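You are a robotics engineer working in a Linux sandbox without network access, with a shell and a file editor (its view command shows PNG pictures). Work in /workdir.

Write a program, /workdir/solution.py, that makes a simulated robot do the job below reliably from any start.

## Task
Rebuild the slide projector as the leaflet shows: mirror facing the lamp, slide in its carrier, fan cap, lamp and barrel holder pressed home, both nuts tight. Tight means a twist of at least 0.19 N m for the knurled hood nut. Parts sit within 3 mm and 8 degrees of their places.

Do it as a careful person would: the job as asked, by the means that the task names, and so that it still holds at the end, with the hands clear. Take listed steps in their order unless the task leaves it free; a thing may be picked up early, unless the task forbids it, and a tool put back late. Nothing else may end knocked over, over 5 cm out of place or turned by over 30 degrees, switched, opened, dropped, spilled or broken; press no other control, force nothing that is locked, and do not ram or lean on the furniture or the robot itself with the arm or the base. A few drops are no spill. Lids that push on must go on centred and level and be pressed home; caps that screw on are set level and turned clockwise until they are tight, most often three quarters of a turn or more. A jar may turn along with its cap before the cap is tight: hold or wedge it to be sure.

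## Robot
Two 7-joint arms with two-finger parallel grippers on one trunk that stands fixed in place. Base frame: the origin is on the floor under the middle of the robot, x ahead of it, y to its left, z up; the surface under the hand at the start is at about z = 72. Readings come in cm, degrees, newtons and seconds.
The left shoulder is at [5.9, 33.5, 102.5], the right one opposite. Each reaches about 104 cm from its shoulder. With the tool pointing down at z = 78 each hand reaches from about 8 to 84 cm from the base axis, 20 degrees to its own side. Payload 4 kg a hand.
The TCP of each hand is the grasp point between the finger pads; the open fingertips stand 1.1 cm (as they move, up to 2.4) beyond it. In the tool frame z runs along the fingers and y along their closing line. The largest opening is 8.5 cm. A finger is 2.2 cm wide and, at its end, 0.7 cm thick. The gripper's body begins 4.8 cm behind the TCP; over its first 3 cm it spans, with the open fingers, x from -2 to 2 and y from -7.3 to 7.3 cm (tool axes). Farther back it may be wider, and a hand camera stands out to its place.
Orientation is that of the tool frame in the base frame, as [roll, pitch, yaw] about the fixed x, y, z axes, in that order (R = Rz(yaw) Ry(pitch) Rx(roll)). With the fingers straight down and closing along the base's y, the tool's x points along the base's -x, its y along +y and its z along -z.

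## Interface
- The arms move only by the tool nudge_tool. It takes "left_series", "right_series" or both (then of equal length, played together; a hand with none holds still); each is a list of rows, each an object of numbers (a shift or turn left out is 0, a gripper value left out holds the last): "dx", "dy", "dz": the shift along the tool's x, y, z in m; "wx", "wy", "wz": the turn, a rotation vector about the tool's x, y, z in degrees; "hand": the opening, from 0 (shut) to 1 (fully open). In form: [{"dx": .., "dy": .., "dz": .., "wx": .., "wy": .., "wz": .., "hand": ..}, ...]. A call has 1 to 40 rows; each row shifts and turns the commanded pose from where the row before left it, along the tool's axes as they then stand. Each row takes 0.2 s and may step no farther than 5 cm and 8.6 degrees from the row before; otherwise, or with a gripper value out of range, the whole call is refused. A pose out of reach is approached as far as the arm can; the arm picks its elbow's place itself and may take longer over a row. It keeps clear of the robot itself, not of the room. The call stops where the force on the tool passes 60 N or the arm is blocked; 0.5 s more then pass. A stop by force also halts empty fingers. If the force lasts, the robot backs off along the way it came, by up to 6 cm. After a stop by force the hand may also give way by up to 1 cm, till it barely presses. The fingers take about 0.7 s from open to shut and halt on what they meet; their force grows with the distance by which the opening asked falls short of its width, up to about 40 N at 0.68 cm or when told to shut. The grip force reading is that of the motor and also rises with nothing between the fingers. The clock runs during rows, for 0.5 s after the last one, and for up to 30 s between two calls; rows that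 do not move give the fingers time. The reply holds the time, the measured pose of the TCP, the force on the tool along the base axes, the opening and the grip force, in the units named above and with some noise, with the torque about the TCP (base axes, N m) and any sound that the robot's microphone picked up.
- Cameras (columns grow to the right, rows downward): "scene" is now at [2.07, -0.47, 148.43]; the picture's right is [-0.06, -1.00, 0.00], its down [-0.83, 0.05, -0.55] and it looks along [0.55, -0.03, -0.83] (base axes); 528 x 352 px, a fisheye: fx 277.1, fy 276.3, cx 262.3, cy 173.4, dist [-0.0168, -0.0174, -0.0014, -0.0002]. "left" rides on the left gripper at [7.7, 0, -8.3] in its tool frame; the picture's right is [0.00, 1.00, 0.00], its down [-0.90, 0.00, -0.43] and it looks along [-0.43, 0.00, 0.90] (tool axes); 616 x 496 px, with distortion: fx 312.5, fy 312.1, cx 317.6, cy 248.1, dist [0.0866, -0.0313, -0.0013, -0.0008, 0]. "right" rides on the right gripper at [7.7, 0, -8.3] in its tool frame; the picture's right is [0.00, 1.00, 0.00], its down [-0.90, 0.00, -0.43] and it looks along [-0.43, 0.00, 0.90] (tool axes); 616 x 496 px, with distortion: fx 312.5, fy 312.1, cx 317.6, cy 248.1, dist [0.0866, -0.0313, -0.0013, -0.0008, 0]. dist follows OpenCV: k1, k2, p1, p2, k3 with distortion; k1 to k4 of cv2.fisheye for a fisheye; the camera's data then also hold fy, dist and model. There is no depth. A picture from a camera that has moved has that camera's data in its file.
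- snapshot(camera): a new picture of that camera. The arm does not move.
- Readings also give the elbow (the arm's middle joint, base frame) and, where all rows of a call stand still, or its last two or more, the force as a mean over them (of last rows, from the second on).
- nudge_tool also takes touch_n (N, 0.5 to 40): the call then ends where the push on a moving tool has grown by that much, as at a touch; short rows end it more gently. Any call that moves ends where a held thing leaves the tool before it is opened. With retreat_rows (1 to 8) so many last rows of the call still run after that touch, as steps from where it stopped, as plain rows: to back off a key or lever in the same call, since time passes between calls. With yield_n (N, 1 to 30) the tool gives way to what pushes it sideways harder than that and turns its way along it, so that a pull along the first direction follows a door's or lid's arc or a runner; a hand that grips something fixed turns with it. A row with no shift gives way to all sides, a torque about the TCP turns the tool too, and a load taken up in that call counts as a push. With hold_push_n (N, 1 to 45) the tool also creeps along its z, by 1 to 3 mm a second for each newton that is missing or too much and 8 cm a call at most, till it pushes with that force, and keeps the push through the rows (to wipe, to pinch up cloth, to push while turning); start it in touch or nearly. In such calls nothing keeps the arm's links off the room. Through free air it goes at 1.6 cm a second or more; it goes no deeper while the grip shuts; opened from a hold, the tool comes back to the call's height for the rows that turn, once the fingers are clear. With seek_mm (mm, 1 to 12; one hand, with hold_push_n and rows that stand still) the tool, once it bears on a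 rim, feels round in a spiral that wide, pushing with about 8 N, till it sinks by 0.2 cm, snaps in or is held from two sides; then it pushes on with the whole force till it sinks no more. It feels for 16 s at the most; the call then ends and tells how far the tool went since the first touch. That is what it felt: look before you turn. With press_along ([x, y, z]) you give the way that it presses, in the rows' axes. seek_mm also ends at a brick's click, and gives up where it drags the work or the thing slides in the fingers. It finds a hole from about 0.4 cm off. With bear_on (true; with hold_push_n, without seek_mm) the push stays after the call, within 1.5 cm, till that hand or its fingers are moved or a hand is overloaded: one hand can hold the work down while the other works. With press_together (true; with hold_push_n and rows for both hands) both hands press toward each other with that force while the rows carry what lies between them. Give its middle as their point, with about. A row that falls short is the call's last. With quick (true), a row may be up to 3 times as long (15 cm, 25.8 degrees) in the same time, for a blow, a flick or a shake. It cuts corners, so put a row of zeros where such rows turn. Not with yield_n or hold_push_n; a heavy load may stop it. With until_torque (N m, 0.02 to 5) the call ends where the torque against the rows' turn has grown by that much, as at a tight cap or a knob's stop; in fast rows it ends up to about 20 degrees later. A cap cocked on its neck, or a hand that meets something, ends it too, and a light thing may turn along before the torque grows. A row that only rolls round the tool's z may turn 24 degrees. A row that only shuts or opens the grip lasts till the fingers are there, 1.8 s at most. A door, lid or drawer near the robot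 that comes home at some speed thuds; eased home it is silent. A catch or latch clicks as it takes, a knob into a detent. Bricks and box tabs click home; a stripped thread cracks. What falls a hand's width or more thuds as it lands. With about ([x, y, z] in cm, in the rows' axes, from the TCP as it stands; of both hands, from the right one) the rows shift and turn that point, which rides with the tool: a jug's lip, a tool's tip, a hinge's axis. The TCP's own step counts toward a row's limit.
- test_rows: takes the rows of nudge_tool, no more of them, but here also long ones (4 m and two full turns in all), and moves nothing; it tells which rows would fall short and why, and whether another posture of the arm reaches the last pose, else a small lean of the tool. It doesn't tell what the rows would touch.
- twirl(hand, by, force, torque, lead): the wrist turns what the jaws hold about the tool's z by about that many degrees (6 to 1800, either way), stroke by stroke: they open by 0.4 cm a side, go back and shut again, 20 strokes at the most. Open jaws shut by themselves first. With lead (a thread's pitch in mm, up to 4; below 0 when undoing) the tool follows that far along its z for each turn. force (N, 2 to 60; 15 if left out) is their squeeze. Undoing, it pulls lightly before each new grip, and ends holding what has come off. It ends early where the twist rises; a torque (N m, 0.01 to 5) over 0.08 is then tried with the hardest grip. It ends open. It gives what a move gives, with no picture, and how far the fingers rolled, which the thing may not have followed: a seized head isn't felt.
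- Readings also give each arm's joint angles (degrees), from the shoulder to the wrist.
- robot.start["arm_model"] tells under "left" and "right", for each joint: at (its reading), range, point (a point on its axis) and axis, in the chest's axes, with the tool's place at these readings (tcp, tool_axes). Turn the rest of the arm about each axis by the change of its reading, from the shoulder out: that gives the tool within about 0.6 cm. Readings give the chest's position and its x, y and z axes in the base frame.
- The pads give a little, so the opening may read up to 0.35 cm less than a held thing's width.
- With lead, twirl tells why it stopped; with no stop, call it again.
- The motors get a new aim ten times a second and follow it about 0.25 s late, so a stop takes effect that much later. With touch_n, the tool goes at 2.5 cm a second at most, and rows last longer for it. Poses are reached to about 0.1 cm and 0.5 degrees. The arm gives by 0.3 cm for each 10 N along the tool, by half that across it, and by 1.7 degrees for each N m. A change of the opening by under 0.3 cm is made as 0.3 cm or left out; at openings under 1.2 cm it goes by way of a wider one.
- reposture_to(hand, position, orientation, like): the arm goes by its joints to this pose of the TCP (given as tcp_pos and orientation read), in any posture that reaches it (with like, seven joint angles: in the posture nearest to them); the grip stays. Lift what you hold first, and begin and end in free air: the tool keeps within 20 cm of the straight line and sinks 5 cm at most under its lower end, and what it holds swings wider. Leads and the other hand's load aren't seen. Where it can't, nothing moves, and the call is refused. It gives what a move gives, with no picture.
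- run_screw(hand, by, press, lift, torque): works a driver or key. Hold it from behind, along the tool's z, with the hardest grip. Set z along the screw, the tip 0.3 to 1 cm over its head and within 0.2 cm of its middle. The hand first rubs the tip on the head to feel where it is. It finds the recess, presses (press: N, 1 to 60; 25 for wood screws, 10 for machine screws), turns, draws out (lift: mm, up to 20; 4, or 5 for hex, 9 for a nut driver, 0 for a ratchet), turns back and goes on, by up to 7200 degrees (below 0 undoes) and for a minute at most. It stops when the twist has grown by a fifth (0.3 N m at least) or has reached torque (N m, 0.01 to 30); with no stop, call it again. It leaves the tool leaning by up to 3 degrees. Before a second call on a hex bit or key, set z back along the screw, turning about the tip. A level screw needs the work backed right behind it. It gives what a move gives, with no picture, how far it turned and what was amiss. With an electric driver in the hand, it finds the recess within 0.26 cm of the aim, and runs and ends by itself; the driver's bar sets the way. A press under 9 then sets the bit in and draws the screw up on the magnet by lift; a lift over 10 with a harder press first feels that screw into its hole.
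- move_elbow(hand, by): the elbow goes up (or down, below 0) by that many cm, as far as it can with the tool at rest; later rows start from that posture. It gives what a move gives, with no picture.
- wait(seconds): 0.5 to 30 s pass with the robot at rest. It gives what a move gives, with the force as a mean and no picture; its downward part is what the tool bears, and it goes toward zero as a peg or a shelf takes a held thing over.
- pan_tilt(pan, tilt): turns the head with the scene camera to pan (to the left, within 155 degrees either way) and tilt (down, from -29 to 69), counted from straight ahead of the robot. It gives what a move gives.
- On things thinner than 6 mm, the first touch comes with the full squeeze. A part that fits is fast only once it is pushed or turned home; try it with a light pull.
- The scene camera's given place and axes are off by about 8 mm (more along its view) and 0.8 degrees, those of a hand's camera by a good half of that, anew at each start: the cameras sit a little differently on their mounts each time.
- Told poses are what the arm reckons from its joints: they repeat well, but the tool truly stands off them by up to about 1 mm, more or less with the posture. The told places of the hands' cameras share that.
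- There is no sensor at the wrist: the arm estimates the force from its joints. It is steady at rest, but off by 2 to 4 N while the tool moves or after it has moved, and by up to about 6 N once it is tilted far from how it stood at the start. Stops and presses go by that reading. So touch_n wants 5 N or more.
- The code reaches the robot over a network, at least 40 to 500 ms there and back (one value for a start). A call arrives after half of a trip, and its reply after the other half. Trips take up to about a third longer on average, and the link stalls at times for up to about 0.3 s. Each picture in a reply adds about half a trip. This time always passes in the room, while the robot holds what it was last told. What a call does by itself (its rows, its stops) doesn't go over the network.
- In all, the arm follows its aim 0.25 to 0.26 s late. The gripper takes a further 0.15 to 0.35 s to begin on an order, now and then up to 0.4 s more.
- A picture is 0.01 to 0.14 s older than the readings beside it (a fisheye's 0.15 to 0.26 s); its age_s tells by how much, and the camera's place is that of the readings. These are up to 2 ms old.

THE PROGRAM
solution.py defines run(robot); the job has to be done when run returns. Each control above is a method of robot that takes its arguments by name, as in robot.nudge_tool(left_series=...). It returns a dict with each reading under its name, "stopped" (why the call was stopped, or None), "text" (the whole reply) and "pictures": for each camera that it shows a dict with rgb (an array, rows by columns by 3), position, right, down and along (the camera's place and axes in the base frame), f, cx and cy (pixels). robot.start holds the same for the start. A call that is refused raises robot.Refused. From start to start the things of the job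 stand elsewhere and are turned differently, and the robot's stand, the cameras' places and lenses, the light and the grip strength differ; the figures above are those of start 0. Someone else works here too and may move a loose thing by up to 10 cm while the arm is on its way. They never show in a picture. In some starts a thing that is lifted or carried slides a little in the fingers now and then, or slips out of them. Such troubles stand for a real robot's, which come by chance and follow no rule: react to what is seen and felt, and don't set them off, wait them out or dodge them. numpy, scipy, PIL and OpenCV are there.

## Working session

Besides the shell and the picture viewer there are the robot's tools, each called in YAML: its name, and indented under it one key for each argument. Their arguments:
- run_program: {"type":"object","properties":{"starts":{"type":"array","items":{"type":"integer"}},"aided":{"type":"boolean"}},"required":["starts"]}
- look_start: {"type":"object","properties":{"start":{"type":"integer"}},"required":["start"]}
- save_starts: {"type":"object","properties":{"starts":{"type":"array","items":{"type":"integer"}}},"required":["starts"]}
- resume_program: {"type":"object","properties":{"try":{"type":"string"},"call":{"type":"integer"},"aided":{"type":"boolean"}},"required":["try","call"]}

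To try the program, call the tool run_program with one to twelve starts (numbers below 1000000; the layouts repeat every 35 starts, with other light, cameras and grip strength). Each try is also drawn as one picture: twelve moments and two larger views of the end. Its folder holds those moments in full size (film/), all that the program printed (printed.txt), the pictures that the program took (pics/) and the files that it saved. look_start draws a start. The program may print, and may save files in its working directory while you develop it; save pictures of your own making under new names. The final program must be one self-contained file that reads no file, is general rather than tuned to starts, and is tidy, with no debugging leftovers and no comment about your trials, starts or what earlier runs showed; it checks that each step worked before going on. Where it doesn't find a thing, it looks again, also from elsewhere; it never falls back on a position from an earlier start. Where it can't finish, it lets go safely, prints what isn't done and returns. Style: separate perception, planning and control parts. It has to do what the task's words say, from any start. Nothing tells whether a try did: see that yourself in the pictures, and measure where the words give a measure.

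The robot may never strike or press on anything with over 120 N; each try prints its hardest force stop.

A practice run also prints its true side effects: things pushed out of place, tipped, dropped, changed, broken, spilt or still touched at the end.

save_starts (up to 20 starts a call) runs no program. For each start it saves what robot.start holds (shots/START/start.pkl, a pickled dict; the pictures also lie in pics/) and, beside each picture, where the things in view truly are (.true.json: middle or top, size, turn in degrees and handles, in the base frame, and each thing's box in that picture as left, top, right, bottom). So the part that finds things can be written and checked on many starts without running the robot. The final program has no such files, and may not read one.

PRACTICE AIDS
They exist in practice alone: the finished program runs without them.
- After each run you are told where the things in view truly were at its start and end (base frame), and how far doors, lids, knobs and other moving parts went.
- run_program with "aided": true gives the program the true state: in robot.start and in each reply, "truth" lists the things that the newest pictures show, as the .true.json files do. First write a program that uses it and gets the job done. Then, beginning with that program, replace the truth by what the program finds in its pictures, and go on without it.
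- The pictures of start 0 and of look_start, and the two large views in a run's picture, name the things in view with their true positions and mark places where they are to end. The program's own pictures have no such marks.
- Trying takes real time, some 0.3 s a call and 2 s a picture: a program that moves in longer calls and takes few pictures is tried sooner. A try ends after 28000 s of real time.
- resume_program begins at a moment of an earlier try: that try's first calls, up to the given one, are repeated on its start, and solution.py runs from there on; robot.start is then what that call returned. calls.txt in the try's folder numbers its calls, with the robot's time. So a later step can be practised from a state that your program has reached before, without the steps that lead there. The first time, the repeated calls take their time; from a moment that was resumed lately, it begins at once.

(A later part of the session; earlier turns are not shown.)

```bash
cd /workdir && cat src/40_search.py src/45_world.py src/75_rig.py
```

```text
# ======================================================================================
# Perception: the search for things
# ======================================================================================

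CELL = 0.5
BENCH_GRID = np.dstack(np.meshgrid(np.arange(20, 106, CELL), np.arange(-72, 72, CELL), indexing="ij"))


def relief(world, without):
    """The height of the table or of the known things on it, over the bench grid."""
    heights = np.full(BENCH_GRID.shape[:2], world.level, np.float32)
    for thing in world.known(without):
        points = apply(thing.pose, thing.kind.shape.cloud)
        cells = np.round((points[:, :2] - BENCH_GRID[0, 0]) / CELL).astype(int)
        np.maximum.at(heights, tuple(np.clip(cells, 0, np.subtract(heights.shape, 1)).T), points[:, 2])
    return cv2.morphologyEx(heights, cv2.MORPH_CLOSE, np.ones((3, 3)))


def likely_places(thing, views, world, count):
    """The points on the relief over which the views show a patch of the thing's colour."""
    kind = thing.kind
    extent = np.ptp(np.vstack([s.points for s in kind.shape.solids if s.colour == kind.mark]), axis=0)
    ground = np.dstack([BENCH_GRID, relief(world, [thing])])
    total, weight = np.zeros((2, *ground.shape[:2]), np.float32)
    for view in views:
        window = Window(view, world, [thing], view.eye + view.pose[:3, 2], 1.0, 170)
        pixels = window.project(ground + Z * min(0.6 * extent.min(), 0.6 * extent[2])) + window.half
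        seen = sample(np.float32(window.visible), pixels) * (abs(pixels - window.half).max(-1) < window.half)
        total += seen * sample(np.maximum(window.evidence(kind.mark), 0), pixels)
        weight += seen
    width = 0.35 * np.sort(extent)[1] / CELL
    inner, outer = (cv2.GaussianBlur(total, (0, 0), blur) / (cv2.GaussianBlur(weight, (0, 0), blur) + 0.5)
                    for blur in (width, 2.5 * width))
    patches = inner - 1.3 * outer
    peaks = patches == cv2.dilate(patches, np.ones((2 * int(2 * width) + 3,) * 2))
    peaks &= patches > max(0.005, 0.25 * patches.max())
    peaks &= ground[..., 2] < relief(world, [thing, *world.loose()]) + 0.3
    return ground[peaks][np.argsort(-patches[peaks])[:count]]


def best_views(views, point, count):
    """The views that show the point largest, those in which the fingers hide it last."""
    def rank(view):
        around = point + 1.5 * np.vstack([np.eye(3)[:2], -np.eye(3)[:2], Z])
        return view.in_sight(around, [view.fingers]).mean() / np.linalg.norm(view.eye - point)
    ranks = [rank(view) for view in views]
    return [views[k] for k in np.argsort(ranks)[::-1][:count] if ranks[k] > 0]


def upright(down):
    """The least turn that makes this direction point down."""
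    axis = np.cross(down, -Z)
    return turn(unit(axis) if np.linalg.norm(axis) > 1e-6 else X, angle_between(down, -Z))


def resting_turns(kind):
    step = np.clip(60 / kind.shape.radius, 4, 15)
    return [turn(Z, yaw) @ upright(down) for down in kind.downs
            for yaw in np.arange(0, 360 / (kind.folds if abs(down[2]) > 0.999 else 1), step)]


def grain(shape):
    """The size of a pixel, in cm, that is fine enough for judging this shape by its colours."""
    return min(shape.radius / 16, 0.2 + shape.radius / 50)


def windows_on(thing, middle, views, world, margin):
    size = grain(thing.kind.shape)
    half = int(1.2 * (thing.kind.shape.radius + margin) / size)
    return [Window(view, world, [thing], middle, half * size / np.linalg.norm(view.eye - middle), half)
            for view in views]


def slide_stencils(thing, place, turns, views, world):
    """For each turn the resting pose near a place whose colours suit the views best; the best first."""
    shape = thing.kind.shape
    margin, half = min(0.6 * shape.radius + 0.8, 7), int(1.2 * shape.radius / grain(shape))
    middle = place + Z * shape.half_size.min()
    windows = windows_on(thing, middle, views, world, margin)
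    across = np.arange(-margin, margin, grain(shape))
    shifts = np.array(list(product(across, across, np.arange(-1.2, 1.21, 0.4)))).reshape(-1, 7, 3)
    pixels = [window.project(middle + shifts) + window.half - half for window in windows]
    worth = {colour: np.clip(np.mean(shape.skin[2] == colour), 0.01, 1) ** -0.5 for colour in shape.colours}
    found = []
    for rotation in turns:
        pose = pose_of(middle, rotation[:3, :3]) @ shift(*-shape.middle)
        rise = Z * (place[2] - apply(pose, shape.corners)[:, 2].min())
        score = 0
        for window, at in zip(windows, pixels):
            matches = sum(worth[colour] * cv2.matchTemplate(window.evidence(colour), stencil, cv2.TM_CCORR)
                          for colour, stencil in window.stencils(shape, pose, half).items())
            score = score + sample(matches, at + window.project(middle + rise))
        score = score * (1 - 0.12 * abs(shifts[..., 2]))
        found.append((score.max(), shift(*shifts.reshape(-1, 3)[score.argmax()] + rise) @ pose))
    return [pose for score, pose in sorted(found, key=lambda entry: -entry[0]) if score > 0]


def shortlist(poses, count):
    """The first few poses, and the first for each side that may be down."""
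    sides = [tuple(pose[2, :3].round(1) + 0.0) for pose in poses]
    return [pose for k, pose in enumerate(poses) if k < count or sides[k] not in sides[:k]]


def coarse_poses(thing, place, turns, views, world, count):
    """Slide the stencils twice, since their perspective is right only near where they start."""
    poses = slide_stencils(thing, place, turns, views, world)
    if poses:
        place = np.r_[apply(poses[0], thing.kind.shape.middle)[:2], place[2]]
        poses = slide_stencils(thing, place, shortlist(poses, 4 * count), views, world)
    return shortlist(poses, count)


def colour_agreement(thing, pose, views, world):
    """The mean evidence for the thing's colours where the pose puts them."""
    total = area = 0.0
    for window in windows_on(thing, apply(pose, thing.kind.shape.middle), views, world, 0):
        for colour, stencil in window.stencils(thing.kind.shape, pose).items():
            total, area = total + (stencil * window.evidence(colour)).sum(), area + (stencil * window.visible).sum()
    return total / (area + 10)


def footing(thing, pose, world):
    """Near 1 where the thing stands on the table or a fixture and reaches into nothing, else less."""
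    points = apply(pose, thing.kind.shape.cloud)
    gaps = {other: other.kind.shape.gap_to(apply(inverse(other.pose), points), 3) for other in world.known([thing])}
    afloat = min([points[:, 2].min() - world.level] + [gaps[other] for other in world.known([thing, *world.loose()])])
    return 1 / (1 + (max(abs(afloat), -min(gaps.values(), default=0)) / 0.9) ** 4)


def refine(thing, pose, views, world, spread=None):
    """Fit the edges from a rough pose, and weigh the colours and the footing there."""
    if not views:
        return Fit(pose)
    tilt = min(12, 40 / thing.kind.shape.radius ** 1.5)
    pixel = min(np.linalg.norm(view.eye - pose[:3, 3]) / view.focal[0] for view in views)
    reaches = np.geomspace(np.clip(0.6 / pixel, 6, 10), 2, 6)
    spread = spread or (1, 1, 0.5, tilt, tilt, 10)
    fit = fit_edges(thing.kind.shape, pose, views, spread, reaches, world.screens([thing]))
    fit.colours = colour_agreement(thing, fit.pose, views, world)
    if thing in world.loose():
        fit.footing = footing(thing, fit.pose, world)
    return fit


def best_of(fits):
    return max(fits, key=lambda fit: fit.merit, default=Fit())


def fit_near(thing, place, views, world):
    """The best fit of the thing as it rests near a place."""
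    views = best_views(views, place + Z, 3)
    poses = coarse_poses(thing, place, resting_turns(thing.kind), views, world, 5) if views else []
    return best_of(refine(thing, pose, views, world) for pose in poses)


def fit_leaning(thing, place, views, world):
    """The best fit of the thing near a place in any attitude, as when it leans on something."""
    turns = Rotation.random(600 // min(thing.kind.folds, 4), 0).as_matrix()
    poses = slide_stencils(thing, place, [pose_of(rotation=rotation) for rotation in turns], views, world)
    return best_of(refine(thing, pose, views, world) for pose in poses[:80])


def measure(thing, views, world):
    """The best fit of a thing in close views of the place where it is believed to be."""
    if thing.carrier is not None:
        return best_of(refine(thing, shift(z=proud) @ thing.pose, views, world) for proud in (0, 0.35, 0.8))
    foot = np.r_[thing.middle[:2], apply(thing.pose, thing.kind.shape.corners)[:, 2].min()]
    fit = best_of([refine(thing, thing.pose, views, world), fit_near(thing, foot, views, world)])
    if thing in world.parts and not fit.convinces and fit.colours > 0:
        foot[:2] = apply(fit.pose, thing.kind.shape.middle)[:2]
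        fit = best_of([fit, fit_leaning(thing, foot, views, world)])
    return fit


def follow(fixture, views, world, play):
    """Fit the base or the rack, which may have crept by about play; tells whether it still seems to be there."""
    spread = (play, play, 0.04, 0.03, 0.03, 2 * play)
    fit = fit_edges(fixture.kind.shape, fixture.pose, views, spread, (6, 4, 3, 2, 2), world.screens([fixture]))
    if fit.support > 0.35:
        world.move(fixture, fit.pose)
    fixture.doubted = fit.support <= 0.35 and fit.seen > 300
    return not fixture.doubted


def search(thing, views, world, refuted=()):
    """The best fit of the thing anywhere in the views but at the refuted places."""
    places = [place for place in likely_places(thing, views, world, 4 + len(refuted))
              if all(np.linalg.norm(place[:2] - other[:2]) > 2.5 for other in refuted)]
    return best_of(fit_near(thing, place, views, world) for place in places[:4])


def search_rack(plate, views, world):
    """The plate's fit in the rack, when the free slots are shared out among all the missing plates."""
    missing = [part for part in world.parts if part.kind in PLATES and part.pose is None]
    fits = [[Fit() for _ in RACK_SLOTS] for _ in missing]
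    for (row, part), (column, (slot, half)) in product(enumerate(missing), enumerate(RACK_SLOTS)):
        pose = world.rack.pose @ slot
        if part.kind.shape.half_size[0] < half and all(apart(pose, thing.pose)[0] > 1 for thing in world.known()):
            fits[row][column] = refine(part, pose, best_views(views, pose[:3, 3], 3), world, (0.2, 0.2, 0.1, 1, 2, 2))
    _, columns = linear_sum_assignment([[fit.merit for fit in row] for row in fits], maximize=True)
    return fits[missing.index(plate)][columns[missing.index(plate)]]


def disc_contrast(thing, face, radii, view, world):
    """How much a disc on a face, whose z is its normal, stands out from its rim; None if that is hidden."""
    circle = rotations(Z, np.arange(0, 360, 10)) @ X
    rings = apply(face, np.multiply.outer(radii, circle))
    seen = np.all([view.in_sight(ring, [view.fingers, *world.screens([thing])]) for ring in rings], 0)
    if seen.sum() < 6 or unit(view.eye - face[:3, 3]) @ face[:3, 2] < 0.25:
        return None
    inner, rim = np.log(sample(view.soft, view.project(rings[:, seen])) + 8)
    return np.median(abs(inner - rim).max(-1))


def is_reversed(part, views, world):
    """Whether the mirror's pane or the cap's hole is on the other side than its pose says."""
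    if part.kind is MIRROR:
        faces, radii, usual = [turn(Y, 90 * side) @ shift(z=0.32) for side in (1, -1)], (1.6, 2.2), 0.2
    elif part.kind is CAP:
        faces, radii, usual = [turn(X, 180), shift(z=1.18)], (0.1, 0.55), 0.4
    else:
        return False
    votes = 0.0
    for (face, side), view in product(zip(faces, (1, -1)), views):
        contrast = disc_contrast(part, part.pose @ face, radii, view, world)
        votes += 0 if contrast is None else side * (contrast - usual)
    return votes < 0


def reverse(part, world):
    """Note that the part is the other way round; the plates in the rack all face the same way."""
    middle = shift(*part.kind.shape.middle)
    flip = middle @ turn(X, 180) @ inverse(middle) if part.kind is CAP else turn(Z, 180)
    for thing in world.known():
        if thing is part or thing.carrier is part.carrier is world.rack:
            thing.pose = thing.pose @ flip


def settled(kind, pose):
    """The pose without the slight tilt by which it may differ from one of rest."""
    down, rests = -pose[2, :3], [*np.eye(3), *-np.eye(3)]
    if kind.rolls:
        rests = [np.r_[np.hypot(*d[:2]) * unit(down[:2]), d[2]] for d in kind.downs]
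    rest = min(rests, key=lambda d: angle_between(d, down))
    if angle_between(rest, down) > 3 + 6 / kind.shape.radius:
        return pose
    middle = shift(*apply(pose, kind.shape.middle))
    return middle @ upright(pose[:3, :3] @ rest) @ inverse(middle) @ pose


def fit_in_hand(part, hold, view, world):
    """The part's pose in the tool's frame; it may have slid between the pads, most likely downward, or swung."""
    shape, up = part.kind.shape, view.tool[2, :3] * (1, 0, 1)
    pinch, middle = shift(z=fingertip(view.gap) - 0.8), apply(hold, shape.middle)
    swing = np.r_[np.cross(np.radians(Y), middle - pinch[:3, 3]), Y]
    screens = [(other, inverse(view.tool) @ pose, margin) for other, pose, margin in world.screens()]

    def fit_from(drop, pitch):
        start = shift(*-drop * up) @ pinch @ turn(Y, pitch) @ inverse(pinch) @ hold
        ways = np.vstack([np.diag((0.3, 0.04, 0.3, 0.3, 0.2, 0.3)), 4 * np.sign(pitch) * swing])
        fit = fit_edges(shape, start, [view.from_tool()], ways, (8, 6, 4, 3, 2, 2), screens)
        colours = colour_agreement(part, view.tool @ fit.pose, [view], world)
        return fit.support + 0.7 * colours - 0.1 * apart(hold, fit.pose)[0] - 0.15 * (pitch != 0), fit

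    fits = [fit_from(drop, 0) for drop in (0, 0.35, 0.7)]
    if max(fit.support for _, fit in fits) < 0.55:
        fits += [fit_from(drop, pitch) for drop, pitch in product((-0.5, 0, 0.5, 1.1), (0, -7, 7, -16, 16))]
    _, fit = max(fits, key=lambda entry: entry[0])

    # One view tells distance poorly: a part that only looks a little nearer or farther has not moved.
    sight, move = unit(middle - view.camera.mount[:3, 3]), apply(fit.pose, shape.middle) - middle
    farther = move @ sight
    if abs(np.cross(move, sight)[1]) < 0.12 and abs(farther) < 0.5:
        fit.pose = shift(*-farther * sight) @ fit.pose
    return fit


def turn_to_pins(lamp, views, world):
    """The lamp's pose, turned about its axis to where the views show its pins."""
    scores = []
    for angle in range(0, 180, 2):
        pose, score = lamp.pose @ turn(Z, angle), 0.0
        screens = [(LAMP_BODY, pose, 0.02), *world.screens([lamp])]
        for view in views:
            fit = fit_edges(LAMP_PINS, pose, [view], (0.07, 0.07, 0.07, 0.01, 0.01, 0.01), (3, 2), screens)
            score += fit.support * fit.seen / (fit.seen + 15)
        scores.append(score)
    return lamp.pose @ turn(Z, 2 * gaussian_filter1d(scores, 1.5, mode="wrap").argmax())


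def find_leaflet(views, world):
    """The leaflet stands behind the base; it only matters as something to keep clear of."""
    pose = world.base.pose @ shift(3, 32)
    near = best_views(views, apply(pose, (0, -10, 2)), 4)
    turns = [turn(Z, yaw) @ pose for yaw in range(-6, 7, 2)]
    pose = (coarse_poses(world.leaflet, pose[:3, 3], turns, near, world, 2) + [pose])[0]
    pose[2, 3] = world.level
    return fit_edges(LEAFLET.shape, pose, near, (2, 2, 0.01, 0.01, 0.01, 2), (12, 9, 6, 4)).pose


# ======================================================================================
# Perception: what is believed about the bench
# ======================================================================================

@dataclass(eq=False)
class Thing:
    """One thing on the bench; it has no pose while it is unseen or in a hand."""
    kind: Kind
    pose: np.ndarray = None
    carrier: object = None      # the base or the rack, if it sits in one of them
    fast: bool = False          # it has been pressed home or screwed tight
    doubted: bool = False       # the latest look did not show it at its pose

    @property
    def middle(self):
        return apply(self.pose, self.kind.shape.middle)


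class World:
    """The table's height and all the things on it."""

    def __init__(self):
        self.level = 72.0
        self.bench, self.leaflet, self.base, self.board, self.rack = map(Thing, (BENCH, LEAFLET, BASE, BOARD, RACK))
        self.parts = [Thing(kind) for kind in (HOOD, *PLATES, WHEEL, CARRIER, HOLDER, LAMP, BARREL, CAP, NUT, NUT)]
        self.balked = []        # the tool's poses at setbacks; others are preferred from then on

    def known(self, without=()):
        return [thing for thing in (self.leaflet, self.base, self.board, self.rack, *self.parts)
                if thing.pose is not None and thing not in without]

    def loose(self):
        return [part for part in self.parts if part.carrier is None]

    def neighbours(self, part, reach):
        """The other loose parts within reach of this one, the nearest first."""
        points = apply(part.pose, part.kind.shape.cloud)
        gaps = {other: other.kind.shape.gap_to(apply(inverse(other.pose), points), reach)
                for other in self.known([part]) if other in self.loose()}
        return sorted((other for other in gaps if gaps[other] < reach), key=gaps.get)

    def screens(self, without=()):
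        """The known things, as they hide others."""
        return [(thing.kind.shape, thing.pose, -0.03) for thing in self.known(without)]

    def move(self, thing, pose):
        """Note a thing's new pose, and that of the parts that sit in it."""
        for part in self.known():
            if part.carrier is thing:
                part.pose = pose @ inverse(thing.pose) @ part.pose
        thing.pose = pose


# ======================================================================================
# Control: moving about and looking
# ======================================================================================

SURVEY = [(40, 37, 80), (70, 37, 97), (70, 12, 97), (40, 12, 80)]       # x, y outward and dip of the views
SECOND_SURVEY = [(42, 5, 70), (66, 3, 85), (80, 12, 105), (78, 32, 100), (58, 42, 75), (42, 26, 90)]


class Rig:
    """Both arms, one at work and one parked, and what their cameras have found."""

    def __init__(self, robot):
        self.arms = [Arm(robot, "left"), Arm(robot, "right")]
        self.world = World()

    def use(self, arm):
        """Park the other arm, so that this one has the bench to itself."""
        for other in self.arms:
            if other is not arm:
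                self.park(other)
        arm.parked = False
        return arm

    def park(self, arm):
        if not arm.parked:
            self.travel(arm, shift(36, arm.outward * 50, 102) @ turn(X, 180))
            arm.parked = True

    def arm_for(self, point):
        """The arm on that side; near the middle, the one that is at work."""
        return self.use(max(self.arms, key=lambda arm: arm.outward * point[1] - 14 * arm.parked))

    def travel(self, arm, pose):
        """Go to a pose by a way that keeps the hand and its load clear of everything."""
        joints, costs = arm.kinematics.solve(pose)
        way = plan_way(arm.kinematics, Obstacles(self.world), arm.body, (arm.pose, arm.joints), (pose, joints[0]))
        if way is None or not np.isfinite(costs[0]):
            raise Setback("there is no clear way")
        for stop in way:
            if not arm.go(*stop) and (arm.stopped or apart(arm.pose, stop[0])[0] > 1):
                if arm.load is not None and not arm.holding:
                    raise Setback(f"the {arm.load.kind.name} slipped from the fingers")
                raise Setback(f"the {arm.side} arm stopped on its way")

    def survey(self, arm, stations):
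        """Views of the bench from above, on this arm's side."""
        views = []
        self.use(arm)
        for x, y, dip in stations:
            try:
                self.travel(arm, viewing_pose((x, arm.outward * y, self.world.level), 38, 180, dip))
                views.append(arm.look())
            except Setback as setback:
                print(f"One view is left out: {setback}.")
        return views

    def look_at(self, arm, thing, count, distance=None):
        """Close views of a thing from different sides, as far as there is room for them."""
        views = []
        if arm.gap < FULL_GAP - 0.2:
            arm.set_gap(FULL_GAP)
        for _ in range(count):
            pose = plan_look(arm, self.world, thing, views, distance or 17 + 0.7 * thing.kind.shape.radius)
            if pose is not None:
                self.travel(arm, pose)
                views.append(arm.look())
        return views

    def get_bearings(self):
        """Look over the bench, calibrate both cameras on the base and find all the things; tells that it is done."""
        world, views = self.world, []
        for stations in (SURVEY, SECOND_SURVEY):
            for arm in self.arms:
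                own = self.survey(arm, stations)
                if not own:
                    raise Setback(f"the {arm.side} arm cannot look over the bench")
                learn_table_colour(own)
                find_pads(own)
                views += own
            fit = search(world.base, views, world)
            if fit.merit > SURE:
                break
        else:
            raise Setback("the projector base is not to be seen")
        world.base.pose = world.bench.pose = fit.pose
        world.leaflet.pose = find_leaflet(views, world)
        self.spot(world.parts[0], views)
        for arm in self.arms[::-1]:
            close = self.look_at(self.use(arm), world.base, 3, 26)
            if not close:
                raise Setback(f"the {arm.side} arm has no room to look at the base")
            world.base.pose = calibrate(close, world.base.pose, (6, 4, 3, 2, 2))
        world.level = world.base.pose[2, 3]
        world.base.pose = world.bench.pose = settled(BASE, world.base.pose)
        for thing in (world.board, world.rack, *world.parts):
            self.spot(thing, views)
        return True

    def spot(self, thing, views, refuted=(), least=FAINT):
        """Search the views for a thing and note where it seems to be."""
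        world = self.world
        thing.pose = thing.carrier = None
        if thing.kind in PLATES and world.rack.pose is not None:
            fit = search_rack(thing, views, world)
            if fit.merit > LIKELY or fit.confirms:
                thing.pose, thing.carrier = fit.pose, world.rack
                return
        fit = search(thing, views, world, refuted)
        thing.pose = fit.pose if fit.merit > least else None

    def locate(self, part):
        """Find a part and measure its pose from nearby."""
        world, refuted, surveys = self.world, [], [SURVEY, SECOND_SURVEY]
        for _ in range(8):
            if part.pose is None and surveys:
                arms, stations = sorted(self.arms, key=lambda arm: arm.parked), surveys.pop(0)
                self.spot(part, [view for arm in arms for view in self.survey(arm, stations)], refuted)
            if part.pose is None:
                continue
            views = self.look_at(self.arm_for(part.middle), part, 2)
            if part.carrier and not follow(part.carrier, views, world, 0.2):
                self.relocate(part.carrier)
                continue
            fit = measure(part, views, world)
            if fit.convinces or part.carrier and fit.confirms:
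                return self.take_note(part, fit.pose, views)
            refuted.append(part.middle)
            self.spot(part, views, refuted[:-1], LIKELY)
        raise Setback(f"the {part.kind.name} is not to be found")

    def take_note(self, part, pose, views):
        """Note a part's pose, which way round it is and what lies close by."""
        world = self.world
        part.pose = settled(part.kind, pose)
        if part.carrier is not world.base and is_reversed(part, views, world):
            reverse(part, world)
        if part.carrier is None:
            if part.kind is LAMP:
                part.pose = turn_to_pins(part, views, world)
            for other in world.neighbours(part, 4):
                fit = measure(other, views, world)
                if fit.convinces:
                    other.pose = fit.pose

    def relocate(self, fixture):
        """Find the base or the rack, after it was moved, as one with the parts that sit in it."""
        seats = {part: inverse(fixture.pose) @ part.pose for part in self.world.known() if part.carrier is fixture}
        solids = [solid for part, seat in seats.items() for solid in moved(seat, part.kind.shape.solids)]
        shape = Shape(fixture.kind.shape.solids + solids, 0.3)
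        whole = Thing(Kind(fixture.kind.name, shape, fixture.kind.mark), fixture.pose)
        pose, fixture.pose = fixture.pose, None
        for part in seats:
            part.pose = None
        try:
            self.locate(whole)
            pose, fixture.doubted = whole.pose, False
        finally:
            fixture.pose = pose
            for part, seat in seats.items():
                part.pose = pose @ seat
```

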